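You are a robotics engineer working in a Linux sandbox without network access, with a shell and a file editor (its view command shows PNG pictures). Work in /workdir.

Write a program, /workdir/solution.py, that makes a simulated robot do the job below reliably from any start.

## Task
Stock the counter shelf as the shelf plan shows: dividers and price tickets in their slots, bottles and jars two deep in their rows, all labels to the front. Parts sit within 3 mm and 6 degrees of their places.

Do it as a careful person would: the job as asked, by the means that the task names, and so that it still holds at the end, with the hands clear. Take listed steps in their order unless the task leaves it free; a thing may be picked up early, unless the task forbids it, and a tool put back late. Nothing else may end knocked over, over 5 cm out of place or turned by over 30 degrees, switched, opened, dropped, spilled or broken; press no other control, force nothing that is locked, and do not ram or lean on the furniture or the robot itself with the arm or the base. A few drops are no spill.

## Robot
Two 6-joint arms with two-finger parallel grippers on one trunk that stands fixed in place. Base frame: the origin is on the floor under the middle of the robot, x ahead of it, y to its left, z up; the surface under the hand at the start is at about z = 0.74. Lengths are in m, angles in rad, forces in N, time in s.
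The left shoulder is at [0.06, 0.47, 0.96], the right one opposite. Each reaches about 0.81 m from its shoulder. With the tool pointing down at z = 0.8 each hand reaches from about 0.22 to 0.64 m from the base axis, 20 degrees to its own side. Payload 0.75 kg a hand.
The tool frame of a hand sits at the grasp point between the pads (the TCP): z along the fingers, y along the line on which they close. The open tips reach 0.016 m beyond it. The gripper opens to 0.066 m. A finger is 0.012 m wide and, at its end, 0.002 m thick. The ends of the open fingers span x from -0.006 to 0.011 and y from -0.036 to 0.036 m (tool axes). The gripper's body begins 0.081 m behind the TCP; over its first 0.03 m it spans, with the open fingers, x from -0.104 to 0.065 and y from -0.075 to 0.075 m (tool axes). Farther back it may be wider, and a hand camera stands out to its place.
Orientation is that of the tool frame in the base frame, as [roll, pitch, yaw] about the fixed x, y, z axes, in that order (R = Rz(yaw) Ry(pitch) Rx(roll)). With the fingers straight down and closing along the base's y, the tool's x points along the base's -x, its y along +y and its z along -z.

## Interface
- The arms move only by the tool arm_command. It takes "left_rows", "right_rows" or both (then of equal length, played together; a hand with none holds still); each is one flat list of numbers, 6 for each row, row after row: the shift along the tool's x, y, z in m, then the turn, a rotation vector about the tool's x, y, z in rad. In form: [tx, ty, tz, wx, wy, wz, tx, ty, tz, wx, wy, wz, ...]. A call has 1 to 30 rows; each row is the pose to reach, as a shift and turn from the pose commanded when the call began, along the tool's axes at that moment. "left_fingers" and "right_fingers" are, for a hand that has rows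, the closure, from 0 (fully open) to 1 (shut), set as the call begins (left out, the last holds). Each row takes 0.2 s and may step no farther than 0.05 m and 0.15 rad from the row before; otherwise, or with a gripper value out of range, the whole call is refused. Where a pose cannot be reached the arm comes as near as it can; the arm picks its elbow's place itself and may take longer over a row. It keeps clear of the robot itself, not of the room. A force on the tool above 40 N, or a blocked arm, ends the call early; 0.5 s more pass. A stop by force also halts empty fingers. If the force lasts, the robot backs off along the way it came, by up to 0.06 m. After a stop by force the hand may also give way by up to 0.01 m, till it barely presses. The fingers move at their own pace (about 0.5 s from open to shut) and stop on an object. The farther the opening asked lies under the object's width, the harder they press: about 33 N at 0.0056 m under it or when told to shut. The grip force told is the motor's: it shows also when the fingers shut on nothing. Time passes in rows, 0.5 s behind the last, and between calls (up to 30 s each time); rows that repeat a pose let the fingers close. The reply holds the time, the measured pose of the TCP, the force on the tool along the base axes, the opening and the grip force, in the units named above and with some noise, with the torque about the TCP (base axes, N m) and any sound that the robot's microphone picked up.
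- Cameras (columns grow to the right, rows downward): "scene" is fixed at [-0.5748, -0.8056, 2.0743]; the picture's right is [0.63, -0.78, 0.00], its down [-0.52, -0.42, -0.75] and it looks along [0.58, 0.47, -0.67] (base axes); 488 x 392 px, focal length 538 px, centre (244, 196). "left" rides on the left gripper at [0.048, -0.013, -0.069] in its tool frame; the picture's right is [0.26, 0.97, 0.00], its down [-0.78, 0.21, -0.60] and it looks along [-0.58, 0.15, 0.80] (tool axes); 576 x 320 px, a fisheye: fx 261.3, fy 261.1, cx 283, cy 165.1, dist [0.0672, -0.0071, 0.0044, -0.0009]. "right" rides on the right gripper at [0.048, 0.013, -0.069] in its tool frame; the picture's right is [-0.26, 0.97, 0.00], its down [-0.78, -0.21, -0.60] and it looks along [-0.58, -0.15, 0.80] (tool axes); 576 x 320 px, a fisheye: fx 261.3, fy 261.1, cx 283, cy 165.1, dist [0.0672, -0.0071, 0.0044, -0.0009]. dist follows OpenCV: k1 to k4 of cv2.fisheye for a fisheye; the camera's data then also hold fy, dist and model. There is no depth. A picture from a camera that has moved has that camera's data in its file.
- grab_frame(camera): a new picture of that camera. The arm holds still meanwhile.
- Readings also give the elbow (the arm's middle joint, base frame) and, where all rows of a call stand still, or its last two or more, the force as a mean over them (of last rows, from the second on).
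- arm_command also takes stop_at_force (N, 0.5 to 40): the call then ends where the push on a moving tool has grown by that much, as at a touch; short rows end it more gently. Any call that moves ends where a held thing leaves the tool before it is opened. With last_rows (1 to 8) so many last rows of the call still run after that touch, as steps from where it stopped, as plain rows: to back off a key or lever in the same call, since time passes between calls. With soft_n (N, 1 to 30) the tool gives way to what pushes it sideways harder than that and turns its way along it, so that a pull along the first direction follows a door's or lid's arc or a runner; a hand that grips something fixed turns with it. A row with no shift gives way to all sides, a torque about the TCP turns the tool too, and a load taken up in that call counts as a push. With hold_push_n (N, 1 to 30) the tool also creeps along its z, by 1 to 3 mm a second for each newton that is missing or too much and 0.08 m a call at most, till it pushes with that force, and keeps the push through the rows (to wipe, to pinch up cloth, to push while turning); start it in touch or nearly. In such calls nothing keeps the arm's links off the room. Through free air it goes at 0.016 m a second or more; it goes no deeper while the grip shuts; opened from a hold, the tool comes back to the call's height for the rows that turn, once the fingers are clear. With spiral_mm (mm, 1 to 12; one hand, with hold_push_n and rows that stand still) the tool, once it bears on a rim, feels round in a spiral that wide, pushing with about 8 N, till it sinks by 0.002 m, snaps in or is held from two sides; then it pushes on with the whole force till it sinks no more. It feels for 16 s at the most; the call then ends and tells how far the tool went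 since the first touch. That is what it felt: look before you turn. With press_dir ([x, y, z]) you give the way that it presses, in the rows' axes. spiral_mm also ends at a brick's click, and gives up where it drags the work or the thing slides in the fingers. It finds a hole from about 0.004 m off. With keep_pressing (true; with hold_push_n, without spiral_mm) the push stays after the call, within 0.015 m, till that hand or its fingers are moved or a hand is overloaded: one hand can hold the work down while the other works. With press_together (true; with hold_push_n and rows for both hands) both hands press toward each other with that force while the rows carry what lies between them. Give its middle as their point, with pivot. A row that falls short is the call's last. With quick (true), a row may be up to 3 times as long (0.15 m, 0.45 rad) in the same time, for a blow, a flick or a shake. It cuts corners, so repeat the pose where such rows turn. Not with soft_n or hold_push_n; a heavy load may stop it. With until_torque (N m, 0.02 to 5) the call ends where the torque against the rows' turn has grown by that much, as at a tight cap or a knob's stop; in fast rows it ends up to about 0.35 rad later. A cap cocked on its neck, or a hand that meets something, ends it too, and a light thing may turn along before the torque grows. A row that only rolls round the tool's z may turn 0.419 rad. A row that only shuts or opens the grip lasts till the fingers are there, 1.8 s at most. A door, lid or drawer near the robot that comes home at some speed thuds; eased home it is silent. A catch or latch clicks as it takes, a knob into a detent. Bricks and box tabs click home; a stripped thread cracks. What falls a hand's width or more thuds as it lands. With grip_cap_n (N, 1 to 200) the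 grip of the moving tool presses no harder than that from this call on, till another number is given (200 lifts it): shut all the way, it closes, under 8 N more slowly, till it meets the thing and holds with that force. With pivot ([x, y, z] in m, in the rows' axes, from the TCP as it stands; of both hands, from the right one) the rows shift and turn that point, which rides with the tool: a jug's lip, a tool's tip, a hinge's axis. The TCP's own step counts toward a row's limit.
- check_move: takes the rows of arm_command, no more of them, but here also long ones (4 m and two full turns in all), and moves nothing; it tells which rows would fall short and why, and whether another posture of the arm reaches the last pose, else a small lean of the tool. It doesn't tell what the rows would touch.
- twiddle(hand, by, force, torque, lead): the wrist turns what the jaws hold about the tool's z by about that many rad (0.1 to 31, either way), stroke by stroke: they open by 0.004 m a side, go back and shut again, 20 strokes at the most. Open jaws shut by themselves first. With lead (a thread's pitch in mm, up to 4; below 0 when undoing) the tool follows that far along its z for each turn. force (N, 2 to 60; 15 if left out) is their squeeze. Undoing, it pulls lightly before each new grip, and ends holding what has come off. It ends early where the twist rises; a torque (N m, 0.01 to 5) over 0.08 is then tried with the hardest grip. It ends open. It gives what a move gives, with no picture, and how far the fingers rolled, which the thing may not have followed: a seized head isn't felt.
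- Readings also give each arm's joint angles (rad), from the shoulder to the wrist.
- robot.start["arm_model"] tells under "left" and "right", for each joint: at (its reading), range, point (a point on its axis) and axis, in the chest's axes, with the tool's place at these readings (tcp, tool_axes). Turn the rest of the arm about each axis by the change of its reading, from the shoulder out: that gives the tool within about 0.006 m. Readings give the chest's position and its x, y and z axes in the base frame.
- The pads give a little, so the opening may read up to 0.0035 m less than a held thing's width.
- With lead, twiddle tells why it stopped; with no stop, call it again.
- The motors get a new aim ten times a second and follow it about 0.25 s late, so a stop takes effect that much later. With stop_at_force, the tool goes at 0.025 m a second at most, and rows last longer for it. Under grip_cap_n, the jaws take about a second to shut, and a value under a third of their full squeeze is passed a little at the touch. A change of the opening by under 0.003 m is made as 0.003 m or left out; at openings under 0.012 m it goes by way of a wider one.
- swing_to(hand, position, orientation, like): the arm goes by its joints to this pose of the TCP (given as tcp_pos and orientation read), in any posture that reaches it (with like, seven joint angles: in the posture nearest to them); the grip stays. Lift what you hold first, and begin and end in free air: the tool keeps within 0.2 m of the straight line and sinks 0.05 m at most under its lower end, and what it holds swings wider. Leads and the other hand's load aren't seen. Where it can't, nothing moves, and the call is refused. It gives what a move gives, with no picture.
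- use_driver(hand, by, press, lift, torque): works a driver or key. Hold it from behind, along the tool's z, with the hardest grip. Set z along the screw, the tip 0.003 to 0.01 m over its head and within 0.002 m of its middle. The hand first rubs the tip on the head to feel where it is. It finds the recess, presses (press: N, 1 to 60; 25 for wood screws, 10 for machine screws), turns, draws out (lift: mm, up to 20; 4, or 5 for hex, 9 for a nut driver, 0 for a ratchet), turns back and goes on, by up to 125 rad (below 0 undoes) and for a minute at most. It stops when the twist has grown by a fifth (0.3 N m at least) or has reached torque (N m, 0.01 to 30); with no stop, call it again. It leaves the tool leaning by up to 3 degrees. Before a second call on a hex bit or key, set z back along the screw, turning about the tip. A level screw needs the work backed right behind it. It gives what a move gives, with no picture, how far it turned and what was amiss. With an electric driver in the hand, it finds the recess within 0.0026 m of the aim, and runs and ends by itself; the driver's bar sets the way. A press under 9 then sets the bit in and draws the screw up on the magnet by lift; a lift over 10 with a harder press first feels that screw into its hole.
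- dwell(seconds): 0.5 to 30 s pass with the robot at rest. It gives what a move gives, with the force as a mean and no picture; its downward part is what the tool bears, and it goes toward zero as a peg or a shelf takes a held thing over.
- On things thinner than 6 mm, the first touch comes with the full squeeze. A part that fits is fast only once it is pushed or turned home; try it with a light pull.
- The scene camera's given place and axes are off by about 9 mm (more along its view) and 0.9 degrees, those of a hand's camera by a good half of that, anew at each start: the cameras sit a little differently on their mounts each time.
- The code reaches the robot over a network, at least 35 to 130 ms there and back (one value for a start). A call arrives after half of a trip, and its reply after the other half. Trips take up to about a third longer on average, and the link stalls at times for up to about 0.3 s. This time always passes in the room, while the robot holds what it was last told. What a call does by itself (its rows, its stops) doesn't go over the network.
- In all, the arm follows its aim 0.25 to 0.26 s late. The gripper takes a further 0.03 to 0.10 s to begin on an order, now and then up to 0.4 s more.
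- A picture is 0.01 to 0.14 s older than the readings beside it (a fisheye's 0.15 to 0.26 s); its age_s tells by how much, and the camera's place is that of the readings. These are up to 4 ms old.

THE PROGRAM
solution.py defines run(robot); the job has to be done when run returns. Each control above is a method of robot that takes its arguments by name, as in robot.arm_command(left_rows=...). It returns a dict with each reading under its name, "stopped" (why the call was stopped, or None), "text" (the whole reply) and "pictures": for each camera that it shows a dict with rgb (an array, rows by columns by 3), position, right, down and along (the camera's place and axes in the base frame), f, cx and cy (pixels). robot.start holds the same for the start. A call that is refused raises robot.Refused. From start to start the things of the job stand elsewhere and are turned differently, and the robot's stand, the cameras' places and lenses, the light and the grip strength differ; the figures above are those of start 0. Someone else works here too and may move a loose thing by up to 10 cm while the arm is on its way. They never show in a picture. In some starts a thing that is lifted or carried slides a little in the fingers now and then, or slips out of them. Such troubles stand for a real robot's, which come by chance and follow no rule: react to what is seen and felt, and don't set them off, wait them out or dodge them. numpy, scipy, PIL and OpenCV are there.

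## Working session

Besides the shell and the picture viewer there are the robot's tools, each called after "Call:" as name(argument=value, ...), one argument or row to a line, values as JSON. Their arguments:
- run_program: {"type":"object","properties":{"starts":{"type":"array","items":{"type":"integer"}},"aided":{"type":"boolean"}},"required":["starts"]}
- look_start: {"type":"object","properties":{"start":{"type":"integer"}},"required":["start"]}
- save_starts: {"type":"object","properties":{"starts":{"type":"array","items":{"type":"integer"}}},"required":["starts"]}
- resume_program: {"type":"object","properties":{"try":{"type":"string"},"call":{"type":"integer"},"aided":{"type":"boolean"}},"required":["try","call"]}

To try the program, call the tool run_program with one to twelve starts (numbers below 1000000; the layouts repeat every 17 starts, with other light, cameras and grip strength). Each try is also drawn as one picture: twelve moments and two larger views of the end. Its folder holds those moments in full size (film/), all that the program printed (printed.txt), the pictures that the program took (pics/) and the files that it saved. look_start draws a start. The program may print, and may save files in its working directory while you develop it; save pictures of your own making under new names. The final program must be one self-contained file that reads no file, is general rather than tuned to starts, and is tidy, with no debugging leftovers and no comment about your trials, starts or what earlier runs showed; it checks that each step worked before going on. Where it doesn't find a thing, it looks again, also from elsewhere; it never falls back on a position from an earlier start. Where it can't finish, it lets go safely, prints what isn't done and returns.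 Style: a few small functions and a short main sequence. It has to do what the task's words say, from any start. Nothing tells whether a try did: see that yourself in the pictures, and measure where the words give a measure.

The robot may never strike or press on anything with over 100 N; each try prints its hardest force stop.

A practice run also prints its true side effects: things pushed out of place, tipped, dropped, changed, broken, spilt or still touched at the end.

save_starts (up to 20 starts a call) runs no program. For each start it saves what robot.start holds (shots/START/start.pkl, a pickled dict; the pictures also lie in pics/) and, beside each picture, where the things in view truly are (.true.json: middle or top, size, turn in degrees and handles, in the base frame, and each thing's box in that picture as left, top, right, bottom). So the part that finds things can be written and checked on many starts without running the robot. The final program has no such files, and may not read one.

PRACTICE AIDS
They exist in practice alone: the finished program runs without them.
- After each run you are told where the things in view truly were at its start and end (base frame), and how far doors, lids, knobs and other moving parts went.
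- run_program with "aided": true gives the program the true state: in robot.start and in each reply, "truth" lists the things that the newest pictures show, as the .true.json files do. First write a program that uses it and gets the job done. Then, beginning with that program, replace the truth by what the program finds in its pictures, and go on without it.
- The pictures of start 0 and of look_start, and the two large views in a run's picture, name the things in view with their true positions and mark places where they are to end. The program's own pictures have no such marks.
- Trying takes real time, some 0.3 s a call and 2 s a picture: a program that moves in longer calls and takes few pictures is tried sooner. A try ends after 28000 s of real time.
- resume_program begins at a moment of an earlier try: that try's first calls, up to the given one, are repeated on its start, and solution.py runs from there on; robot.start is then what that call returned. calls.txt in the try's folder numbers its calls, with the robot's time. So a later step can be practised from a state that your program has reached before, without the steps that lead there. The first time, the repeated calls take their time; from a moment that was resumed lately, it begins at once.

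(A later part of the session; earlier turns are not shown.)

```bash
cd /workdir; cat src/i_moves.py src/j_main.py
```

```text
# ---------------------------------------------------------------- moves

LEVEL_TWISTS = lattice(*[np.linspace(-.008, .008, 17)] * 2, [0], [0], [0], np.radians(np.arange(-4, 5)))
FALLING_TWISTS = lattice([0], [0], np.linspace(-.02, .004, 25), [0], [0], [0])
PLANE_TWISTS = lattice(np.linspace(-.012, .012, 17), [0], np.linspace(-.012, .012, 17), [0], np.radians(np.arange(-10, 11)), [0])


def slid(hold, toward):
    """A hold after as much of the change toward another as a load can make by sliding and turning between the pads."""
    pad = pose(PAD)
    return nudge(pad, between(pad, toward @ inv(hold) @ pad) * (1, 0, 1, 0, 1, 0)) @ inv(pad) @ hold


def best_pose(scene, thing, views, frame, twists, spread):
    """The pose of a thing that suits the views best, sought among these twists along the frame's axes."""
    solids = UNDERFOOT + scene.goods(thing)
    T, share = thing.track(views, solids, frame, spread, thing.search(views, solids, frame, twists))
    if share < .45:
        raise Trouble(f'the {thing} is not seen where it should be')
    return T


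def refine(scene, thing, views, frame=None):
    """Fit a thing's pose afresh. A plate in a slot, given as the frame, or between the pads may have slid and turned in its plane.
    A container in a hand hangs upright but may have slid down; what its foot is seen to be off sideways counts by half."""
    holder = scene.holder(thing)
    if not holder:
        sought = (thing.T, LEVEL_TWISTS, thing.STANDING) if frame is None else (frame, PLANE_TWISTS, thing.HELD)
        thing.T = best_pose(scene, thing, views, *sought)
        return
    if isinstance(thing, Plate):
        holder.hold = slid(holder.hold, inv(holder.T) @ best_pose(scene, thing, views, holder.T @ pose(PAD), PLANE_TWISTS, thing.HELD))
    else:
        off = (best_pose(scene, thing, views, thing.T, FALLING_TWISTS, thing.HELD) - thing.T)[:3] @ (0, 0, -thing.HEIGHT, 1)
        holder.hold = inv(holder.T) @ shifted(thing.T, np.r_[.5 * off[:2].clip(-.003, .003), off[2]])
    thing.T = holder.T @ holder.hold


def read_label(scene, thing, views):
    """Set a container's name and the turn about its axis from its label; in a hand, only if that turn is well off."""
    solids, holder = UNDERFOOT + scene.goods(thing), scene.holder(thing)
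    if holder or not thing.label_read:
        thing.identify(views, solids)
    angle, score = thing.read_label(views, solids)
    if score > (.55 if thing.label_read and not holder and abs(angle) < .2 else .72):
        thing.label_read = True
        if abs(angle) > .17 or not holder:
            thing.T = thing.T @ upright(0, 0, 0, angle)
            if holder:
                holder.hold = inv(holder.T) @ thing.T


def look_again(scene, thing, arm):
    """Pictures of a thing in or under this hand: the other hand's, and its own unless that shows the thing edge-on."""
    return [scene.anchored(hand.look()) for hand in (arm.other, arm)[:1 if isinstance(thing, Plate) else 2]]


def inspect(scene, arm, place=None, tools=()):
    """Let the other hand look at the load from the side, and fit where it sits in the fingers. That hand keeps clear of
    the place where the load is to go, and of the tool poses that this will take."""
    thing, other = arm.load, arm.other
    later = thing.solids(place) + [solid for T in tools for solid in arm.solids(arm.joints(arm.drawn_in(T, .604)), thing.OPENING, ELBOW_ROOM)]
    side = arm.T[:3, 1] * np.sign(arm.T[:3, 1] @ (other.shoulder - thing.T[:3, 3] - .3 * X))
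    toward = side + (-.5, 0, .5) + np.random.default_rng(thing.failures).normal(0, .35, 3) * bool(thing.failures)
    marks = np.vstack([thing.marks(), thing.marks(place)[::2]])
    if not other.face(marks, toward, .1 + thing.HEIGHT / 2, scene.obstacles(other) + later) and isinstance(thing, Plate):
        raise Trouble(f'the {other.name} arm finds no place to look from')
    views = look_again(scene, thing, arm)
    refine(scene, thing, views)
    return views


def take(scene, arm, thing, grasp):
    """Close a hand on a thing, after one more look from just before it if it stands free."""
    arm.grip(thing.OPENING)
    arm.go(arm.joints(backed_off(thing.T @ grasp)), scene.obstacles(arm, 0))
    if not scene.holder(thing):
        refine(scene, thing, [arm.look()])
    arm.line(thing.T @ grasp)
    arm.settle(arm.target, PAD, (.0015, .0015, .003))
    arm.grip(0)
    if not arm.holds(thing):
        raise Trouble(f'the {arm.name} hand has not caught the {thing}')
    arm.load, arm.hold = thing, slid(inv(grasp), inv(arm.T) @ thing.T)


def pick(scene, arm, thing, grasp):
    scene.park(arm.other)
    take(scene, arm, thing, grasp)
    arm.rise(thing.LIFT)


def carry(scene, arm, T):
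    """Bring the load to this pose."""
    scene.park(arm.other)
    arm.go(arm.joints(arm.drawn_in(T @ inv(arm.hold), .604)), scene.obstacles(arm))


def release(arm, away=None):
    """Open a hand and draw it back, or shift it by away."""
    thing, arm.load, T = arm.load, None, arm.T
    arm.grip(thing.OPENING)
    arm.line(arm.drawn_in(backed_off(T) if away is None else shifted(T, away), .604), .008)


def hand_over(scene, giver, place, passes):
    """Pass a plate to the other hand, which takes it as suits its slot and the hand-overs that are to follow."""
    thing, taker, (grasps, costs) = giver.load, giver.other, grasps_of(giver.load)
    carry(scene, giver, meeting_place(scene))
    inspect(scene, giver)
    costs = taking_costs(giver, giver.q, thing, thing.T, grasps, onward_costs(scene, taker, thing, place, passes, grasps, costs))
    if costs.min() == np.inf:
        raise Trouble(f'the {taker.name} hand cannot take the {thing} over')
    take(scene, taker, thing, grasps[costs.argmin()])
    release(giver, .08 * giver.side * Y + .015 * Z)


def bear_down(arm, tool, point, deepest):
    """Lower a point of the tool frame through its place till it bears on something with a few newtons, or is this deep."""
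    free = arm.miss(arm.target, point)[2]
    for depth in np.arange(-.001, deepest + .008, .0015):
        arm.follow([arm.raised(tool, -depth)])
        trailing = arm.miss(arm.target, point)[2]
        if trailing > max(free, 0) + .0025 or depth - trailing > deepest:
            break


def slide_in(arm, slot):
    """Lower one corner of a plate into a slot. If it lands on the rim, sweep it across with the arm's upright joint alone, which keeps
    the pressure on, till it drops in. Then draw it to the slot's end, lower the other corner and push. Tells whether it went in."""
    thing = arm.load
    tool, corner, along = entry(thing, slot, arm.hold, thing.DIP)
    axes, dip = np.array([along, slot[:3, 1], -Z]), thing.DIP * thing.LENGTH

    def corner_now():
        return axes @ (apply(arm.T, corner) - apply(tool, corner))

    def move(to, pace=.002, tool=tool, pressing=False):
        arm.line(shifted(tool, to @ axes), pace, pressing)
        return corner_now()[2]

    arm.line(shifted(tool, Z * .01))
    arm.settle(arm.raised(tool, .003), corner, abs(slot[:3, :3]) @ (.002, .0007, .002), sinking=True)
    bear_down(arm, tool, corner, .003)
    lever = axes[1] @ np.cross(Z, slot[:3, 3] - arm.shoulder) * -arm.side
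    for aside in .002, -.002, .004, -.004:
        if corner_now()[2] < .002:
            arm.ease(arm.target + ((aside - corner_now()[1]) / lever, .001, 0, 0, 0, 0), .0008)
    along, aside, depth = corner_now()
    if depth < .001 or move((along, aside, .6 * dip + .001), pressing=True) < .0025:
        return False
    move((thing.INSET + .0025, aside, .6 * dip + .002))
    move((thing.INSET + .002, aside, dip + .003))
    move((thing.INSET + .001, aside, thing.SUNK + .004), .003, entry(thing, slot, arm.hold, 0)[0])
    return thing.off(slot) < 1


def insert(scene, arm, place):
    """Put the plate that a hand holds into its slot."""
    thing = arm.load
    slot = min(thing.ways(place), key=lambda slot: slot_strain(scene, arm, thing, slot, inv(arm.hold)[None])[0])
    for _ in range(3):
        carry(scene, arm, lifted(thing, slot))
        seated = slot @ inv(arm.hold)
        inspect(scene, arm, slot, (entry(thing, slot, arm.hold, thing.DIP)[0], seated, backed_off(seated)))
        if slide_in(arm, slot):
            refine(scene, thing, look_again(scene, thing, arm))
            if thing.off(place) < 1:
                release(arm)
                return refine(scene, thing, look_again(scene, thing, arm), thing.T)
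        arm.rise(thing.LIFT)
    raise Trouble(f'the {thing} does not go into its slot')


def lower(arm, tool):
    """Bring the load to rest with this tool pose and let go. It is not pressed down, since the joints would give and shift it."""
    thing, foot = arm.load, apply(arm.hold, (0, 0, -arm.load.HEIGHT))
    arm.line(arm.drawn_in(lifted(thing, tool), .604))
    arm.line(shifted(tool, Z * .01), .008)
    arm.settle(arm.joints(tool), foot, (.0008, .0008, .0018), 14)
    standing = upright(*apply(arm.T, foot)[:2], thing.target[2, 3], yaw_of(thing.T))
    release(arm)
    thing.T = standing


def standing_pose(scene, arm, place):
    """The tool's pose that stands the load on a place: upright and with its label as the place asks, as nearly as the arm can."""
    thing = arm.load
    swing, as_it_hangs = lattice(np.radians(np.arange(-25, 26)), (0, 1)).T
    R = turn(2, swing) @ np.where(as_it_hangs[:, None, None], thing.T[:3, :3], turn(2, yaw_of(thing.T)))
    tools = pose(place[:3, 3] + .002 * Z + (R[:, :, 2] - Z) * thing.HEIGHT, R) @ inv(arm.hold)
    leans = arm.joints(np.array([tools, lifted(thing, tools)]))[..., 1].min(0)
    unfit = (strain(arm, tools, thing, FIXTURES + scene.goods(thing)) > 1) | (arm.overload(arm.q, thing) > 0) & (leans < arm.target[1] - .01)
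    wrong = abs(wrap(yaw_of(inv(place) @ thing.T) + swing))
    return tools[np.argmin(np.where(unfit, 9 + abs(swing) - as_it_hangs, wrong + .04 * as_it_hangs))]


def set_down(scene, arm, place):
    """Stand a container on a place, and see how it stands."""
    thing = arm.load
    carry(scene, arm, lifted(thing, place))
    standing = place @ inv(arm.hold)
    read_label(scene, thing, inspect(scene, arm, place, (standing, backed_off(standing))))
    lower(arm, standing_pose(scene, arm, place))
    views = look_again(scene, thing, arm)
    refine(scene, thing, views)
    read_label(scene, thing, views)


def put_away(scene, arm):
    """Give up on a load: bring it over its place if that can be done, lower it till it bears, and let go."""
    thing = arm.load
    with suppress(Trouble):
        carry(scene, arm, lifted(thing, thing.target))
    while arm.T[2, 3] < arm.tool(arm.target)[2, 3] + .01:
        arm.line(shifted(arm.tool(arm.target), -.006 * Z), .003)
    release(arm)


# ---------------------------------------------------------------- the job

KINDS, ROUNDS, STEPS_PER_THING, PATIENCE = (Divider, Ticket, Bottle, Jar), 3, 7, 3


def next_place(scene, thing):
    for place in thing.places():
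        if scene.vacant(place, thing):
            return place
    raise Trouble(f'no place is free for the {thing}')


def look_closely(scene, thing):
    """Fit a standing container and read its label, from as many sides as it takes."""
    arm = scene.nearest(thing.T[:3, 3])
    scene.park(arm.other)
    for toward in (-1, 0, .6), (-.7, -.7, .6), (-.7, .7, .6):
        if not thing.label_read and arm.face(thing.marks(), toward, .1 + thing.HEIGHT / 2, scene.obstacles(arm)):
            views = [arm.look()]
            refine(scene, thing, views)
            read_label(scene, thing, views)


def move_plate(scene, thing):
    """Bring a divider or a ticket into its slot. Tells whether it sits there."""
    thing.target = next_place(scene, thing)
    if scene.holder(thing) or thing.off(thing.target) > 1:
        arm, grasp, passes = plan_plate(scene, thing, thing.target)
        if not arm.load:
            pick(scene, arm, thing, grasp)
        for left in reversed(range(passes)):
            hand_over(scene, scene.holder(thing), thing.target, left)
        insert(scene, scene.holder(thing), thing.target)
    return thing.off(thing.target) <= 1


def stands_right(scene, thing):
    """Whether a container stands well within what is allowed; less is asked for with each try at its place."""
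    return thing.label_read and thing.off(next_place(scene, thing)) < min(.6 + .07 * thing.tries, .9)


def move_container(scene, thing):
    """Take a bottle or a jar one move toward its place. Tells whether it stands there as well as the arms can stand it."""
    if not scene.holder(thing):
        if not thing.label_read:
            look_closely(scene, thing)
        if stands_right(scene, thing):
            return True
        try:
            arm, grasp, thing.target = plan_container(scene, thing, next_place(scene, thing))
        except Trouble:
            if thing.label_read and thing.off(next_place(scene, thing)) < 2:
                return True
            raise
        if not on_shelf(thing.T) and all(np.linalg.norm(p - thing.T[:3, 3]) > .02 for p in scene.vacated):
            scene.vacated.append(thing.T[:3, 3])
        pick(scene, arm, thing, grasp)
    set_down(scene, scene.holder(thing), thing.target)
    thing.tries += thing.off(next_place(scene, thing)) < 2
    return stands_right(scene, thing)


def get_clear(scene, arm):
    """Bring a hand that may be in touch with something into free air. A hand that has lost its load opens."""
    if arm.load and not arm.holds(arm.load):
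        arm.load = None
    if arm.load:
        arm.rise(max(arm.load.SHELVED + arm.load.LIFT - arm.load.T[2, 3], .015 * arm.stopped))
    elif arm.stopped or arm.clearance(arm.q, arm.opening, scene.goods()) < .008:
        arm.grip(min(arm.opening + .016, OPEN))
        arm.line(arm.drawn_in(backed_off(arm.tool(arm.target)), .604), .008)
    if arm.adrift:
        arm.steady()


def recover(scene, thing, give_up):
    """After a step that did not work: keep the thing in the hand, or else count it as lost, so that it is looked for again."""
    for arm in sorted(scene.arms, key=lambda arm: arm.load is not None):
        with suppress(Trouble):
            get_clear(scene, arm)
            if arm.load and give_up:
                put_away(scene, arm)
    for arm in scene.arms * 2:
        if not arm.load:
            with suppress(Trouble):
                get_clear(scene, arm)
                scene.park(arm)
    if thing and not scene.holder(thing):
        scene.lose(thing)


def next_thing(scene, kind, failures):
    """What is in a hand, else what is on the shelf but not yet right, else the front one in the supply; another after failures."""
    waiting = sorted((thing for thing in scene.known(kind) if not thing.stocked), key=lambda thing: thing.T[0, 3] - on_shelf(thing.T))
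    choice = [thing for thing in waiting if scene.holder(thing)] or waiting
    return choice[failures // 2 % len(choice)] if choice else None


def stock(scene, kind):
    """Bring the things of one kind to their places, trying again in other ways whatever does not work."""
    failures, scene.vacated = 0, []
    for steps_left in reversed(range(kind.COUNT * STEPS_PER_THING)):
        thing = None
        try:
            if not any(arm.load for arm in scene.arms) and (failures or not next_thing(scene, kind, 0)):
                scene.search(kind)
            thing = next_thing(scene, kind, failures)
            if thing is None or failures > 2 * PATIENCE:
                return
            thing.failures = failures
            thing.stocked = move_plate(scene, thing) if isinstance(thing, Plate) else move_container(scene, thing)
            failures *= not thing.stocked
        except Trouble as trouble:
            report(trouble)
            failures += 1
            recover(scene, thing, failures > PATIENCE or not steps_left)


def review(scene):
    """Look over the shelf from several sides; what is not well in its place has to be stocked again."""
    views = []
    for arm in scene.arms:
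        scene.park(arm.other)
        marks = lattice((0, DEPTH / 2, DEPTH), np.linspace(-.06, .19, 6) * arm.side, (.82, .9))
        for toward in (-.7, 0, 1), (0, 0, 1), (-.3, .8 * arm.side, 1), (-1, -.5 * arm.side, .8):
            if arm.face(marks, toward, .24, scene.obstacles(arm)):
                views.append(scene.anchored(arm.look()))
    for thing in scene.known((Ticket, Container)):
        put = thing.T
        if thing.stocked and sum(len(thing.visible_edges(view, put, UNDERFOOT + scene.goods(thing))) for view in views) > 30:
            try:
                refine(scene, thing, views)
                thing.label_read = thing.off(put) < 1.4
                thing.stocked = min(map(thing.off, thing.places())) < .8
            except Trouble:
                scene.lose(thing)


def shortfall(scene, kind):
    return kind.COUNT - sum(thing.stocked and min(map(thing.off, thing.places())) <= 1 for thing in scene.known(kind))


def report(trouble):
    print(trouble)


def run(robot):
    scene = Scene(robot)
    try:
        scene.prepare()
        for kind in KINDS:
            scene.survey(kind)
        for rounds_left in reversed(range(ROUNDS)):
            for kind in KINDS:
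                stock(scene, kind)
            if rounds_left:
                review(scene)
            if not any(shortfall(scene, kind) for kind in KINDS):
                break
        for arm in scene.arms:
            scene.park(arm)
    except Trouble as trouble:
        report(trouble)
        recover(scene, None, True)
    for kind in KINDS:
        if shortfall(scene, kind):
            print(f'Not done: {shortfall(scene, kind)} of the {kind.COUNT} {kind.__name__.lower()}s.')
```

```bash
cd /workdir; cat src/f_aLabels.py src/f_containers.py | cut -c1-220; cat dev/rec.py dev/common.py dev/full.py
```

```text
SHADES = ' .:-+*#@'
# The print all round each label, from behind to behind in steps of 3 degrees.
LABELS = {
    'coriander': [
        '                                              .:---:::::----::::::----::..              .............                   ',
        '                                                .......::................               ..::::::::::::::.               ',
        '                        ......     ......      ..::::::::.:::::::::::...     ...::::..  ...          ..                 ',
        '                        .........:+#@@@##+:    .::::::::::::::---:::::::..   .-+*###*-:..........                       ',
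        '                               ..-*#@@@@#*:.        ..::::::::::::.        .:--+*####+-..   ...........                 ',
        '                           ......:-**##**-.         ..:::::::::::::......  .:-+**#***-:..   .........::..               ',
        '                        .......    .-++++-..     ..-+**##############*+-:.....:-*#*+-:...............::::               ',
        '                        ..........:-***-:.......:-*#@@@@@@@@@@@@@@@@#*-:........ ....   ..::::::::....:::               '],
    'tandoori': [
        '                          .                      .--:.:-+-::-::-:++::.                   ::---++++-. ...:..             ',
        '                        ......                   .:--++------::-----+-.                 .:-++-----:. ...:....           ',
        '               .:--:   .....::...   :+***:  .....   ... .......:..  .......    .--:     ...:::.     .:-::.....          ',
        '               .---:.  ..::...:..  .-*@@#:  :+-+++***+++--*+-++*++-.++*#+*+: .-*#*-.   ....::..  ...:-:::......   .     ',
        '               .:--:.  ..:.....    -#@@#*:  .--++++++-------------:.+-+*--: ..:::....  ...::--:.....::..:....  .....    ',
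        '               .::::   ........    .:-:. ..          .:.        .:...     ....-*##*-:...:::---:....::::::..... ......   ',
        '                      ..........    .---...........:+#@@*+-:-*###*-..   .....:*@@@#*-::::::--:::::.::::::..........     ',
        '                    .... .. ..:... .-**+:....::::::+@@@@@@@##@@@#-::......::::::+###+:::-----:::------::...........     '],
    'herb': [
        '      .             ..     ...                   .--:.::++:.:::::-+::.                  .:---------.....:. .    ....    ',
        '                        ..:::::.                 .:---+-+---+:-+-++++-.                 .:-++---+++:    .. . ........   ',
        '     .:--+-            ....:.               .-.:----:---::---.  :--::-----:.   .-++:    .....:.    ..::::.............  ',
        '     :--+*+            ... ....    .-*##*:  -#-+#+*-:+*+*+*++-  ++:*+*+**+*:  .+@@#-.   ...... ...  .::..  ...........  ',
        '    .:::-+-           ........     :*@@@#-  -*-+*+*-:+*++-+-++..++:++++*+..   :#@#-    ....:--::....:::..  :::......:.. ',
        '...  .:::::           ......:::.  .-*#@@*:.... ..........:-+-:..:--++:.:......:*###*-.....:::-::.  ..:.... :::..     ...',
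        '....                  .... .:::...  .:*#*-...      :+**##@@@###*##@@*:  ......-*#@#*-:..:..::::::...::::.. .........    ',
        '.......             ..:...  .:::..   .-**+:...::..:+#@###+:+*****###*-..::::::.......::::::--:.::::-:::...     ..::::...'],
    'cheese': [
        '                        .. ....                  .--:::-*+::-::::++--:              ....:::-::-+--:..                   ',
        '            ....  ...  .::::..:.                  :--++++----::+-++---.                 .:-++---++-:.                   ',
        '      ---+**##@#+#@@#- .:::.:..      .:-:.. .:::..:::-:-::::::::. .::::::-:.    ....    ..  ...     .                   ',
        '      --+++*####*#@##-.:::....      .-#@#+..-+-+++***+-*+-+*++*-..+*+*****+-.  .-++*-. ......                           ',
        '      -::---****-+###-.::..:.:..  .:-*@@#+-:-+--+--++--+-:-+++*:..++++*+*-.. .:-+***-    ...:::.                        ',
        '      . .:::--++:+#**:.::....::::..-**##+:....:.     ......::::.  ...         :+*++-:    ..:::::.  ..                   ',
        '        .     ...:::..::::::::::....-+**#+:.      .:+*##***#@@@@#+:..         :-++:..    .....:::. .:.                  ',
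        '      .........:..:------::::::::...-+++-:...:::::+*####**+-+*@@#+-::..........-*-.       .....:::.::.                  '],
}


TURNS = 72
LANES = {'coriander': (.08, .16), 'tandoori': (0,), 'herb': (-.08,), 'cheese': (-.16,)}
ROWS = .125, .055


def rim(radius, z, angles, inward, colour):
    """Edge rows along a level circle. Inward is given as (outward from the axis, up)."""
    out = np.c_[np.cos(angles), np.sin(angles), 0 * angles]
    return np.c_[out * radius + Z * z, np.cross(Z, out), out * inward[0] + Z * inward[1], np.tile(colour, (len(angles), 1))]


def flanks(eye, radius, top, bottom, count, colour):
    """Edge rows along the two sides of an upright cylinder's outline."""
    angles = np.arctan2(eye[1], eye[0]) + np.arccos(min(radius / np.hypot(*eye[:2]), 1)) * np.array([1, -1])
    return [edge(radius * out + Z * top, radius * out + Z * bottom, count, -out, colour) for out in turn(2, angles) @ X]


class Container(Thing):
    """A bottle or a jar, with a coloured cap."""
    STANDING, HELD = (.005, .005, .0007, .001, .001, 1e-4), (.0015, .0015, .01, .008, .008, 1e-4)
    LIFT, HEAVY = .065, True

    def places(self):
        return [upright(x, y, self.SHELVED, -np.pi / 2) for x in ROWS for y in LANES[self.name]]

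    def solids(self, T=None):
        return [column(radius, low, high, self.T if T is None else T) for radius, low, high in self.PROFILE]

    @classmethod
    def grasps(cls):
        """Tool poses with the pads on the cap, by tilt and roll and then by heading, and a cost for each tilt and roll."""
        tilt, roll = lattice(np.radians(np.arange(0, 91, 10)), (0, np.pi)).T
        R = aim(np.arange(TURNS) * 2 * np.pi / TURNS, tilt[:, None], roll[:, None])
        return pose(-.011 * Z - R @ PAD, R), .1 * abs(tilt - .7)

    def cap_edges(self, eye):
        toward, half = np.arctan2(eye[1], eye[0]), np.arccos(min(self.CAP / np.hypot(*eye[:2]), 1))
        angles = np.linspace(-np.pi, np.pi, int(self.CAP * 1600), endpoint=False)
        near = abs(angles) < half
        out = [rim(self.CAP - .0003, -.0003, toward + angles[~near if eye[2] > 0 else near], (-1, -.1), self.TINT)]
        if half:
            out += [rim(self.CAP, -self.SKIRT, toward + angles[abs(angles) < half - .3], (0, 1), self.TINT),
                    *flanks(eye, self.CAP, -.003, .003 - self.SKIRT, 5, self.TINT)]
        return out

    def edges(self, eye):
        out = self.cap_edges(eye)
        top, bottom = self.LABEL
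        if np.hypot(*eye[:2]) > self.RADIUS + .4 * (eye[2] - top):
            out += [*flanks(eye, self.RADIUS + .0002, top - .002, bottom - .006, 12, (0, 0, 0)),
                    rim(self.RADIUS, top, np.arctan2(eye[1], eye[0]) + np.linspace(-1, 1, 15), (0, -1), (0, .3, .7))]
        return np.vstack(out)

    def unwrap(self, view, heights, solids):
        """The colours all round the body, degree by degree from behind, and how well each of them shows."""
        out = turn(2, np.radians(np.arange(360) + .5)) @ Y
        points = apply(self.T, out * self.RADIUS + Z * heights[:, None, None])
        to_eye = view.T[:3, 3] - points
        facing = (unit(to_eye) * (out @ self.T[:3, :3].T)).sum(-1).clip(.15) - .15
        return sample(view.rgb, view.project(points)) + 8, facing / np.linalg.norm(to_eye, axis=-1) * view.shows(points, solids)

    def ink(self, view, solids):
        """How much darker than the paper the label is, in eight rows, and how well each place shows."""
        rgb, weight = self.unwrap(view, np.linspace(*self.LABEL, 36)[2:-2], solids)
        light = np.float32(np.log(rgb @ (.25, .25, .5)))
        paper = cv2.blur(cv2.dilate(light * (weight > 0), np.ones((17, 9))), (9, 5))
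        dark = np.sqrt((paper - light).clip(.04, .9)).reshape(8, 4, 360).mean(1)
        return gaussian_filter1d(dark, 1, mode='wrap'), weight.reshape(8, 4, 360).min(1)

    def read_label(self, views, solids=()):
        """The turn about its axis by which the label's print stands off this pose, and how well the print matches."""
        pattern = np.array([[SHADES.index(c) for c in row] for row in LABELS[self.name]], float)
        pattern = gaussian_filter1d(pattern.repeat(3, 1), 1.2, mode='wrap')
        patterns = np.array([np.roll(pattern, shift, 1) for shift in range(-180, 180)])
        score, total = np.zeros(360), 1e-9
        for view in views:
            ink, weight = self.ink(view, solids)
            a, b = (x - (x * weight).sum(-1, keepdims=True) / (weight.sum(-1, keepdims=True) + 1e-9) for x in (patterns, ink))
            match = (a * b * weight).sum((1, 2)) / np.sqrt((a * a * weight).sum((1, 2)) * (b * b * weight).sum() + 1e-9)
            score, total = score + match * weight.sum() * min((weight > 0).sum() / 500, 1), total + weight.sum()
        return np.radians(score.argmax() - 180), score.max() / total

    @classmethod
    def candidates(cls, view, middle, span, z):
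        """Poses, best first, at which the view shows a disc like this kind's cap."""
        image, radius = view.from_above(middle, span, z), cls.CAP * 1000
        free = image[..., 3].copy()
        tint = cls.tinted(image[..., :3] + 8) * free
        reach = np.hypot(*np.indices((81, 81)) - 40)
        disc, ring = np.float32(reach < radius - 1), np.float32(abs(reach - radius - 3) < 2)
        inside = cv2.filter2D(tint, -1, disc / disc.sum())
        covered = inside / (cv2.filter2D(free, -1, disc / disc.sum()) + 1e-3)
        score = covered - .5 * cv2.filter2D(tint, -1, ring / ring.sum())
        out = []
        peaks = np.argwhere((score == cv2.dilate(score, np.ones((21, 21)))) & (score > .62) & (covered > .9) & (inside > .5))
        for v, u in sorted(peaks, key=lambda peak: -score[tuple(peak)]):
            T = upright(*middle[:2] - span + (u / 1000, v / 1000), z)
            if all(np.linalg.norm(T - other) > 2 * cls.RADIUS - .01 for other in out):
                out.append(T)
        return out


class Jar(Container):
    RADIUS, HEIGHT, CAP, SKIRT, STORED, SHELVED, TINT = .027, .088, .026, .021, .832, .858, (-.4, -.3, .7)
    PROFILE, LABEL = [(RADIUS, -HEIGHT, 0)], (-.039, -.070)
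    COUNT, ALIKE, SOUGHT_AT, SPREAD = 6, 6, (.03, -.36, .82), (.12, .08, 0)
    GRIPPED, OPENING, WEIGHT = .051, OPEN, 2.3
    SEEN_FROM = (-.5, .3, 1), (-.4, -.6, 1), (-1, 0, 1), (0, 0, 1), (0, .7, 1)
    # The logarithms of red to green and of green to blue in each dip.
    HUES = {'tandoori': (1, .35), 'herb': (-.45, 1), 'cheese': (.35, 1)}

    def identify(self, views, solids):
        heights = np.r_[np.arange(-.038, -.026, .002), np.arange(-.079, -.072, .002)]
        rgb, weight = (np.concatenate(part) for part in zip(*(self.unwrap(view, heights, solids) for view in views)))
        hue = -np.diff(np.log(rgb))
        hue = (hue * (weight * (hue ** 2).sum(-1) * (rgb.argmin(-1) == 2))[..., None]).sum((0, 1))
        self.name = max(self.HUES, key=lambda name: hue @ unit(np.array(self.HUES[name])))
        return True

    @staticmethod
    def tinted(rgb):
        return rgb[..., 2] > 1.8 * rgb[..., :2].max(-1)


class Bottle(Container):
    RADIUS, HEIGHT, CAP, SKIRT, STORED, SHELVED, TINT = .0235, .196, .0148, .022, .940, .966, (.7, -.4, -.3)
    PROFILE, LABEL = [(RADIUS, -HEIGHT, -.055), (.019, -.055, -.035), (CAP, -.035, 0)], (-.113, -.166)
    COUNT, ALIKE, SOUGHT_AT, SPREAD = 4, 4, (.2, .31, .92), (.09, .08, 0)
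    GRIPPED, OPENING, WEIGHT = .028, .048, 3.2
    SEEN_FROM = (-.6, -.3, 1), (-1, .4, .8), (-.7, -.7, .7), (-.2, 0, 1), (-1, 0, .5)

    def identify(self, views, solids):
        self.name = 'coriander'
        return True

    @staticmethod
    def tinted(rgb):
        return (rgb[..., 0] > 2 * rgb[..., 1:].max(-1)) & (rgb[..., 0] > 90)


import pickle, traceback, time
np.set_printoptions(precision=4, suppress=True, linewidth=200)
LOG = []
NOTES = []


class Recorder:
    def __init__(self, robot):
        self.robot, self.start, self.Refused = robot, robot.start, robot.Refused
        self.keep('start', {}, robot.start)

    def keep(self, name, args, reply):
        r = dict(reply)
        r['pictures'] = {k: {a: b for a, b in p.items() if a != 'rgb'} for k, p in (reply.get('pictures') or {}).items()}
        LOG.append((name, args, r))

    def __getattr__(self, name):
        def call(**args):
            try:
                reply = getattr(self.robot, name)(**args)
            except self.robot.Refused as e:
                LOG.append((name, args, {'refused': str(e)}))
                raise
            self.keep(name, dict(args), reply)
            return reply
        return call


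def note(tag, **what):
    NOTES.append(dict(what, tag=tag, call=len(LOG) - 1))


def arm_state(a, first=True):
    if first:
        return dict(arm_state(a, False), partner=arm_state(a.other, False))
    return {k: np.copy(v) if isinstance(v, np.ndarray) else v for k, v in vars(a).items() if k in ('name', 'base', 'offset', 'mount', 'q', 'opening', 'command', 'heading', 'bias', 'target', 'hold')}


def recorded(main):
    def run(robot):
        try:
            main(Recorder(robot))
        except Exception:
            t = traceback.format_exc(); note("crash", text=t); print(t.strip().split("\n")[-1][:150])
        finally:
            pickle.dump((LOG, NOTES), open('log.pkl', 'wb'))
    return run



rad = np.radians
SCENE = []


def mm(x):
    return ' '.join('%.1f' % (v * 1e3) for v in np.ravel(x))


def tw(x):
    return mm(x[:3]) + '/' + ' '.join('%.1f' % v for v in np.degrees(x[3:]))


def things_state():
    return [(type(t).__name__, t.name, t.T.copy()) for s in SCENE for t in s.things]


def hook(owner, name):
    def wrap_it(new):
        old = getattr(owner, name) if not isinstance(owner, dict) else owner[name]
        f = lambda *a, **k: new(old, *a, **k)
        owner.__setitem__(name, f) if isinstance(owner, dict) else setattr(owner, name, f)
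    return wrap_it


@hook(Scene, '__init__')
def _(old, self, robot):
    old(self, robot); SCENE[:] = [self]


@hook(Arm, 'look')
def _(old, self):
    import sys
    v = old(self); v.call = len(LOG) - 1
    names, f = [], sys._getframe()
    while f:
        if f.f_code.co_name not in ('_', '<lambda>', 'look_again', '<listcomp>'): names.append(f.f_code.co_name)
        f = f.f_back
    note('look', why=names[0], arm=arm_state(self), things=things_state())
    return v


@hook(Scene, 'prepare')
def _(old, self):
    old(self)
    for a in self.arms: note('cal', arm=arm_state(a))


@hook(Scene, 'sort_out')
def _(old, self, kind, views, count, middle, z):
    t = time.process_time(); out = old(self, kind, views, count, middle, z)
    note('sort', kind=kind.__name__, views=[v.call for v in views], count=count, things=things_state(), found=[(t.name, t.T.copy()) for t in out], cpu=time.process_time() - t)
    return out


def say(*a):
    note('say', text=' '.join(map(str, a)))


@hook(globals(), 'refine')
def _(old, scene, thing, views, frame=None):
    import sys
    h = scene.holder(thing); T0 = thing.T.copy(); why = sys._getframe(2).f_code.co_name
    rec = dict(why=why, kind=type(thing).__name__, name=thing.name, index=scene.things.index(thing), before=T0, views=[v.call for v in views], frame=frame,
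               holder=h and arm_state(h), things=things_state())
    try:
        old(scene, thing, views, frame)
    finally:
        note('refine', after=thing.T.copy(), share=SHARE[0], **rec)


SHARE = [0]


@hook(Thing, 'track')
def _(old, *a, **k):
    out = old(*a, **k); SHARE[0] = out[1]; return out


@hook(Container, 'read_label')
def _(old, self, views, solids=()):
    out = old(self, views, solids); note('label', kind=type(self).__name__, name=self.name, angle=out[0], score=out[1], T=self.T.copy(), views=[v.call for v in views]); return out


@hook(Arm, 'settle')
def _(old, self, target, point, within, *a, **k):
    n = len(LOG); old(self, target, point, within, *a, **k)
    note('settle', ok=np.linalg.norm(self.miss(target, point) / within) < 1 + .07 * (len(LOG) - n - 1), calls=len(LOG) - n, miss=self.miss(target, point), arm=arm_state(self), load=self.load and type(self.load).__name__)


@hook(Arm, 'follow')
def _(old, self, path, *a, **k):
    old(self, path, *a, **k); note('follow', name=self.name, q=self.q, target=self.target, command=self.command, heading=self.heading, bias=self.bias, load=self.load and type(self.load).__name__)


for _name in 'move_plate', 'move_container':
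    @hook(globals(), _name)
    def _(old, scene, thing):
        note('move', kind=type(thing).__name__, name=thing.name, T=thing.T.copy())
        ok = False
        try:
            ok = old(scene, thing); return ok
        finally:
            place = min(thing.places(), key=thing.off)
            note('moved', kind=type(thing).__name__, name=thing.name, T=thing.T.copy(), stocked=bool(ok), off=min(between(np.array(thing.ways(place)), thing.T), key=np.linalg.norm))


def report(trouble):
    note('say', text='TROUBLE %s @%s' % (trouble, '>'.join(f.name for f in traceback.extract_tb(trouble.__traceback__) if f.name not in ('_', '<lambda>', 'stock'))))
    if len([n for n in NOTES if n['tag'] == 'say' and n['text'].startswith('TROUBLE')]) < 4: print(len(LOG) - 1, str(trouble)[4:60])


@hook(globals(), 'slide_in')
def _(old, arm, slot):
    n = len(LOG); ok = old(arm, slot); say('slide', arm.name[0], ok, len(LOG) - n); return ok


@hook(globals(), 'pick')
def _(old, scene, arm, thing, grasp):
    T = thing.T @ grasp
    say('pick', arm.name[0], 'tilt %.0f heading %.0f' % (np.degrees(np.arccos(-T[2, 2])), np.degrees(np.arctan2(T[1, 2], T[0, 2]))), 'cam', 'under' if T[2, 0] < 0 else 'over')
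    old(scene, arm, thing, grasp)
_run = run


@recorded
def run(robot):
    try:
        _run(robot)
    finally:
        print(' '.join(n['kind'][0] + '-+'[int(n['stocked'])] for n in NOTES if n['tag'] == 'moved'))
        robot.grab_frame(camera='scene')
```

```bash
cd /workdir; export OMP_NUM_THREADS=1 OPENBLAS_NUM_THREADS=1; cat tl.py | head -60; python3 tl.py 025_start127 690 760 | cut -c1-220; cat tmp/c1.py
```

```text
"tl.py run [first last]: timeline"
import sys
from off import *
r=Run(sys.argv[1]);a,b=([int(x) for x in sys.argv[2:4]]+[99999] if sys.argv[2:] else [0,99999])[:2]
for n in r.notes:
    c=n['call'];t=n['tag']
    if not a<=c<=b: continue
    if t=='move': print('==',c,n['kind'],n['name'],mm(n['T'][:3,3]))
    elif t=='moved': print(' =>',c,n['stocked'],tw(n['off']))
    elif t=='refine':
        tr=truth_at(r,c,n['kind'],n['after'])
        print('  ',c,n['why'][:8],'%.2f'%n['share'],'d',tw(between(n['before'],n['after'])),'| err %s %.1f'%(mm(tr[0]),tr[1]) if tr else '')
    elif t=='label': print('  ',c,'label',n['name'],'%.0f %.2f'%(np.degrees(n['angle']),n['score']))
    elif t=='settle': print('  ',c,'settle',n['arm']['name'][0],n['ok'],n['calls'],mm(n['miss']))
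    elif t=='sort': print('  ',c,'sort',n['kind'],len(n['views']),[x and x[:3] for x,_ in n['found']])
    elif t=='say': print('  ',c,'*',n['text'])
    elif t=='crash': print(n['text'][-int(os.environ.get('TB',300)):])
   707 review 0.74 d 0.8 -0.6 0.2/0.1 -0.0 0.1 | err 0.3 -1.2 0.0 -0.1
   707 review 0.78 d -1.2 -1.2 0.6/-0.2 -0.1 0.4 | err 0.4 0.5 0.2 0.3
   707 review 0.82 d 0.0 -1.2 0.6/-0.3 -0.1 0.1 | err 0.0 0.6 0.1 0.0
   707 review 0.78 d -0.1 -0.7 0.5/-0.6 -0.0 0.0 | err 0.1 0.6 0.2 -0.0
   707 review 0.76 d 1.0 0.1 -0.2/0.0 0.1 0.0 | err -0.8 -0.2 0.8 -1.3
   707 review 0.83 d 1.1 0.5 -0.4/0.0 -0.0 -0.0 | err -0.8 -1.4 0.5 -2.3
   707 review 0.75 d 0.1 -0.1 0.4/0.1 0.0 0.0 | err -0.0 -0.0 0.7 -1.0
   707 review 0.77 d 1.0 0.1 0.8/0.0 0.0 0.0 | err -0.2 -0.9 0.9 -2.1
   707 review 0.72 d -0.6 -0.5 0.7/-0.0 -0.0 0.0 | err -70.6 1.2 1.3 2.0
   707 review 0.76 d -0.0 -0.6 -0.5/0.0 0.0 0.0 | err -0.1 0.6 0.9 0.5
   707 review 0.82 d -0.8 -0.1 0.4/-0.0 -0.0 0.0 | err -0.1 0.6 1.2 1.0
   707 review 0.76 d -0.2 0.1 -0.0/0.0 -0.0 0.0 | err -0.1 -0.0 1.3 1.1
   707 review 0.78 d -0.7 -0.6 -0.1/-0.0 0.0 -0.0 | err -70.2 1.3 1.1 1.9
   707 review 0.78 d 0.3 -0.1 0.6/-0.0 -0.0 0.0 | err -0.8 0.3 1.3 0.8
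== 707 Bottle coriander 124.3 157.6 966.5
   707 * pick l tilt 50 heading -9 cam over
   712 take 0.87 d -0.9 0.7 -0.4/-0.0 0.0 -0.0 | err -0.1 -0.5 0.1 -2.3
   715 settle l True 2 0.8 0.9 -1.6
   721 inspect 0.92 d -1.2 -0.4 1.0/0.0 0.0 -0.0 | err 0.2 1.7 1.5 -1.9
   721 label coriander -1 0.93
   728 settle l True 5 0.7 0.0 0.3
   732 set_down 0.88 d 2.1 -1.7 0.6/0.0 0.0 -0.0 | err -1.0 -0.1 0.6 -1.7
   732 label coriander -2 0.75
 => 732 True 2.1 -1.0 0.6/0.0 0.0 -1.7
== 732 Bottle coriander 125.1 77.7 966.8
   732 * pick r tilt 70 heading 66 cam under
   737 take 0.81 d -1.1 0.3 1.5/0.0 0.0 0.0 | err -0.6 0.9 2.2 -1.3
   742 settle r True 4 0.3 -0.2 0.5
   749 inspect 0.89 d 0.4 -0.8 -0.5/-0.0 0.0 0.0 | err -1.1 0.6 1.7 -1.0
   749 label coriander 1 0.95
   755 settle r True 4 -0.7 0.3 -0.0
   759 set_down 0.66 d -0.5 -1.1 0.8/0.0 0.0 -0.0 | err -0.7 0.7 0.8 -0.8
   759 label coriander 1 0.91
 => 759 False -0.7 -1.8 0.8/0.0 0.0 6.2
== 759 Bottle coriander 123.2 80.7 966.8
   759 * pick l tilt 50 heading -64 cam over
"follow by follow: foot against its place, for the set-down in calls a..b"
import sys;sys.path.insert(0,'/workdir')
from off import *
r=Run(sys.argv[1]);a0,b0=int(sys.argv[2]),int(sys.argv[3])
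st=[n for n in r.notes if n['tag']=='settle' and n['load'] and a0<=n['call']<=b0][0]
a=r.arm(st['arm']);k=KINDS[st['load']];foot=apply(a.hold,(0,0,-k.HEIGHT))
P=np.round((apply(a.T,foot)[:2]-(.055,0))/(.07,.08))*(.07,.08)+(.055,0);P=np.r_[P,FLOOR]
S={n['call']:n for n in r.notes if n['tag']=='settle'}
for n in r.notes:
    if n['tag']=='follow' and n['load'] and a0<=n['call']<=b0:
        print(n['call'],'foot',mm(apply(a.tool(n['q']),foot)-P),'| tgt',mm(apply(a.tool(n['target']),foot)-P),'| q-t',mm(n['q']-n['target']),'| h',''.join('-+'[int(x>0)] for x in n['heading']),'b',mm(n['bias']),'ov %.1f'%a.overload(n['q'],k),('S'+'!+'[int(S[n['call']]['ok'])]) if n['call'] in S else '')
```

```bash
cd /workdir; cat src/g_scene.py; sed -n 1,75p src/e_things.py; ls runs/025_start127
```

```text
# ---------------------------------------------------------------- the scene

FIXTURES = SHELF + [block((-.3, -.8, .7), (.6, .8, FLOOR)), block((.25, -.8, .7), (.6, .15, 1.02))]
UNDERFOOT = SHELF + [block((-.3, -.8, .7), (.6, .8, .759)), block((0, -OUTER, .7), (DEPTH, OUTER, FLOOR))]


def on_shelf(T):
    return -.012 < T[0, 3] < DEPTH + .02 and abs(T[1, 3]) < OUTER + .012


def may_stand(kind, T):
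    """Whether a thing at this height can be there: raised on the shelf, or else not far from its supply."""
    if T[2, 3] > kind.STORED + .005:
        return on_shelf(T)
    return not on_shelf(T) and (abs(T[:3, 3] - kind.SOUGHT_AT) < np.array(kind.SPREAD) + .15).all()


class Scene:
    """The two arms and the goods that have been found."""

    def __init__(self, robot):
        self.arms, self.things, self.vacated = (Arm(robot, 'left'), Arm(robot, 'right')), [], []
        self.arms[0].other, self.arms[1].other = self.arms[::-1]

    def nearest(self, point):
        return min(self.arms, key=lambda arm: np.linalg.norm(arm.shoulder - point))

    def goods(self, but=None):
        """The room that the goods fill; what is lost counts where it was last."""
        return [solid for thing in self.things if thing is not but for solid in thing.solids()]

    def known(self, kind=Thing):
        return [thing for thing in self.things if isinstance(thing, kind) and not thing.lost]

    def holder(self, thing):
        return next((arm for arm in self.arms if arm.load is thing), None)

    def vacant(self, place, thing):
        return gap(np.array([(*place[:2, 3], FLOOR + .03)]), np.zeros(1), self.goods(thing)) > .012

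    def obstacles(self, arm, room=ELBOW_ROOM):
        """All that the arm has to keep clear of."""
        return FIXTURES + self.goods(arm.load) + arm.other.solids(room=room)

    def anchored(self, view):
        """The view with its camera's place corrected by the shelf's edges, if enough of them show."""
        T, _, share = track_shelf(view, view.T, (5, 3, 2, 2), self.goods() + view.screens, (.0015,) * 3 + (.005,) * 3)
        if share > .6:
            view.T = T
        return view

    def prepare(self):
        """Lift both hands clear, and calibrate one arm after the other."""
        for arm in self.arms:
            arm.swing(arm.joints(shifted(arm.T, Z * max(1.06 - arm.T[2, 3], 0))))
        for arm in self.arms:
            arm.swing(arm.home())
        for arm in self.arms:
            calibrate(arm)
            self.park(arm, unsurveyed())

    def park(self, arm, solids=()):
        """Send an arm home, unless it is there; the other goes first if it stands in the way."""
        if abs(arm.home() - arm.target).max() > .2:
            if not arm.way_to(arm.home(), self.obstacles(arm) + [*solids]):
                home = arm.other.home(arm.other.T[:3, :3] if arm.other.load else None)
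                arm.other.go(home, self.obstacles(arm.other) + [*solids])
            arm.go(arm.home(), self.obstacles(arm) + [*solids])

    def sort_out(self, kind, views, count, middle, z):
        """Of all that looks like this kind in any of the views, the ones that hold up best in all of them."""
        found, out, known = {}, [], [solid for thing in self.known() for solid in thing.solids()]
        for view in views:
            for T in [T for T in kind.candidates(view, middle, .28, z) if may_stand(kind, T)][:12]:
                thing = kind(T)
                if view.shows(T[None, :3, 3], UNDERFOOT + known)[0] and all(np.linalg.norm((T - other.T)[:3, 3]) > .006 for other in found):
                    thing.T, found[thing] = thing.track(views, UNDERFOOT + known, T, kind.STANDING, reaches=(6, 4, 3, 2))
        for thing in sorted(found, key=found.get, reverse=True):
            marks = thing.marks()
            if (len(out) < count and found[thing] > .5 and gap(marks, np.zeros(len(marks)), known + WALLS) > .002
                    and thing.identify(views, UNDERFOOT + known) and sum(other.name == thing.name for other in self.known(kind) + out) < kind.ALIKE):
                out.append(thing)
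                known += thing.solids()
        return out

    def lose(self, lost):
        """Give up on where a thing was taken to be; if that was in the supply, on its like there as well."""
        for thing in self.known(type(lost)):
            if thing is lost or not on_shelf(thing.T) and not on_shelf(lost.T):
                thing.lost, thing.stocked = True, False
        self.vacated = []

    def missing(self, kind):
        return kind.COUNT - len(self.known(kind))

    def admit(self, thing):
        """Take in a thing that has been found, in place of the nearest of its kind that is lost."""
        lost = [other for other in self.things if other.lost and type(other) is type(thing)]
        if lost:
            self.things.remove(min(lost, key=lambda other: np.linalg.norm((other.T - thing.T)[:2, 3])))
        self.things.append(thing)

    def survey(self, kind, shelved=False):
        """Find the missing things of this kind, in their supply or else on the shelf, from as many sides as it takes."""
        middle, spread, z = ((DEPTH / 2, 0, kind.SHELVED), (.06, .16, 0), kind.SHELVED) if shelved else (kind.SOUGHT_AT, kind.SPREAD, kind.STORED)
        aimed_at, views, found = np.array(middle), [], []
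        for toward in kind.SEEN_FROM:
            arm = self.nearest(aimed_at + .1 * np.array(toward))
            self.park(arm.other, unsurveyed())
            marks = aimed_at + lattice(np.linspace(-1, 1, 5), np.linspace(-1, 1, 7), [0]) * spread
            if arm.face(marks, toward, .28, self.obstacles(arm) + unsurveyed()):
                views.append(arm.look())
                found = self.sort_out(kind, views, self.missing(kind), np.array(middle), z)
            if len(found) == self.missing(kind) and len(views) > 2:
                break
            if found:
                aimed_at = (aimed_at + 2 * np.mean([thing.T[:3, 3] for thing in found], 0)) / 3
        for thing in found:
            self.admit(thing)

    def search(self, kind):
        """Look for the missing things of this kind, first where they were lost."""
        shelved = any(thing.lost and on_shelf(thing.T) for thing in self.things if isinstance(thing, kind))
        for where in shelved, not shelved:
            if self.missing(kind):
                self.survey(kind, where)
# ---------------------------------------------------------------- the goods

class Thing:
    """One of the goods. T is the pose of the middle of its top; its print faces its own -y."""

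    def __init__(self, T, name=None):
        self.T, self.name, self.target = T, name, None
        self.stocked = self.lost = self.label_read = False
        self.failures = self.tries = 0

    def __str__(self):
        return ' '.join(filter(None, (self.name, type(self).__name__.lower())))

    def marks(self, T=None):
        """Points on it that a look should take in."""
        return np.vstack([skin(solid) for solid in self.solids(T)])[::2]

    def identify(self, views, solids):
        """Name the thing by its colours, and tell whether they fit its kind."""
        return True

    def visible_edges(self, view, T, solids):
        edges = self.edges(apply(inv(T), view.T[:3, 3]))
        return edges[view.shows(apply(T, edges[:, :3]), solids)]

    def ways(self, place):
        """The poses in which it sits rightly in a place."""
        return [place]

    def off(self, place):
        """How far it is from sitting in a place, as a share of what is allowed."""
        twists = between(np.array(self.ways(place)), self.T)
        return np.maximum(np.linalg.norm(twists[:, :3], axis=1) / .003, np.linalg.norm(twists[:, 3:], axis=1) / np.radians(6)).min()

    def moved(self, frame, twist):
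        return nudge(frame, twist) @ inv(frame) @ self.T

    def search(self, views, solids, frame, twists):
        """The twist, among these that move it along the frame's axes, with which its edges show most strongly."""
        score = 0
        for view in views:
            edges = self.visible_edges(view, self.T, solids)
            uv, normal = edge_normals(view, edges, inv(self.T) @ view.T)
            J = jacobian(lambda x: (view.project(edges[:, :3], inv(self.moved(frame, x)) @ view.T) * normal).sum(1), np.zeros(6))[1]
            steps, slope = edge_slopes(view, edges, uv, normal, 40)
            slope = np.sqrt(slope.clip(0, 25)) * view.sees(uv[:, None] + steps[:, None] * normal[:, None])
            at = np.rint((twists @ J.T - steps[0]) * 2).astype(int).clip(0, len(steps) - 1)
            score = score + slope[np.arange(len(edges)), at].sum(1)
        return twists[np.argmax(score)]

    def track(self, views, solids, frame, spread, x=np.zeros(6), reaches=(4, 3, 2, 2)):
        """Fit the pose to the edges in the views, by a twist x along the frame's axes. Gives it and the share of edges that agree."""
        for reach in reaches:
            T, found, count = self.moved(frame, x), [], 0
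            for view in views:
                edges = self.visible_edges(view, T, solids)
                uv, normal, strength = find_edges(view, edges, inv(T) @ view.T, reach)
                good = (strength > 2.5) & view.sees(uv)
                found.append((view, edges[good, :3], uv[good], normal[good]))
                count += len(edges)
            x, _, r = solve(lambda x: np.concatenate([((view.project(P, inv(self.moved(frame, x)) @ view.T) - uv) * normal).sum(1)
                                                      for view, P, uv, normal in found]) * 3 / reach, spread, x)
        return self.moved(frame, x), (abs(r) < 1.8).sum() / max(count, 20)


class Plate(Thing):
    """A flat part: LENGTH along its x, THICK along its y."""
    STANDING, HELD = (.005, .005, .0007, .01, .004, .1), (.004, .0005, .004, .005, .08, .005)
    LIFT, WEIGHT, HEAVY = .04, .5, False

    def solids(self, T=None):
        x, y, T = self.LENGTH / 2, self.THICK / 2, self.T if T is None else T
        return [block((cut - x, -y, -self.HEIGHT), (x - cut, y, cut - self.ROUND / 2), T) for cut in {0, self.ROUND / 2}]

    @classmethod
calls.txt
film.png
log.pkl
printed.txt
solution.py
```

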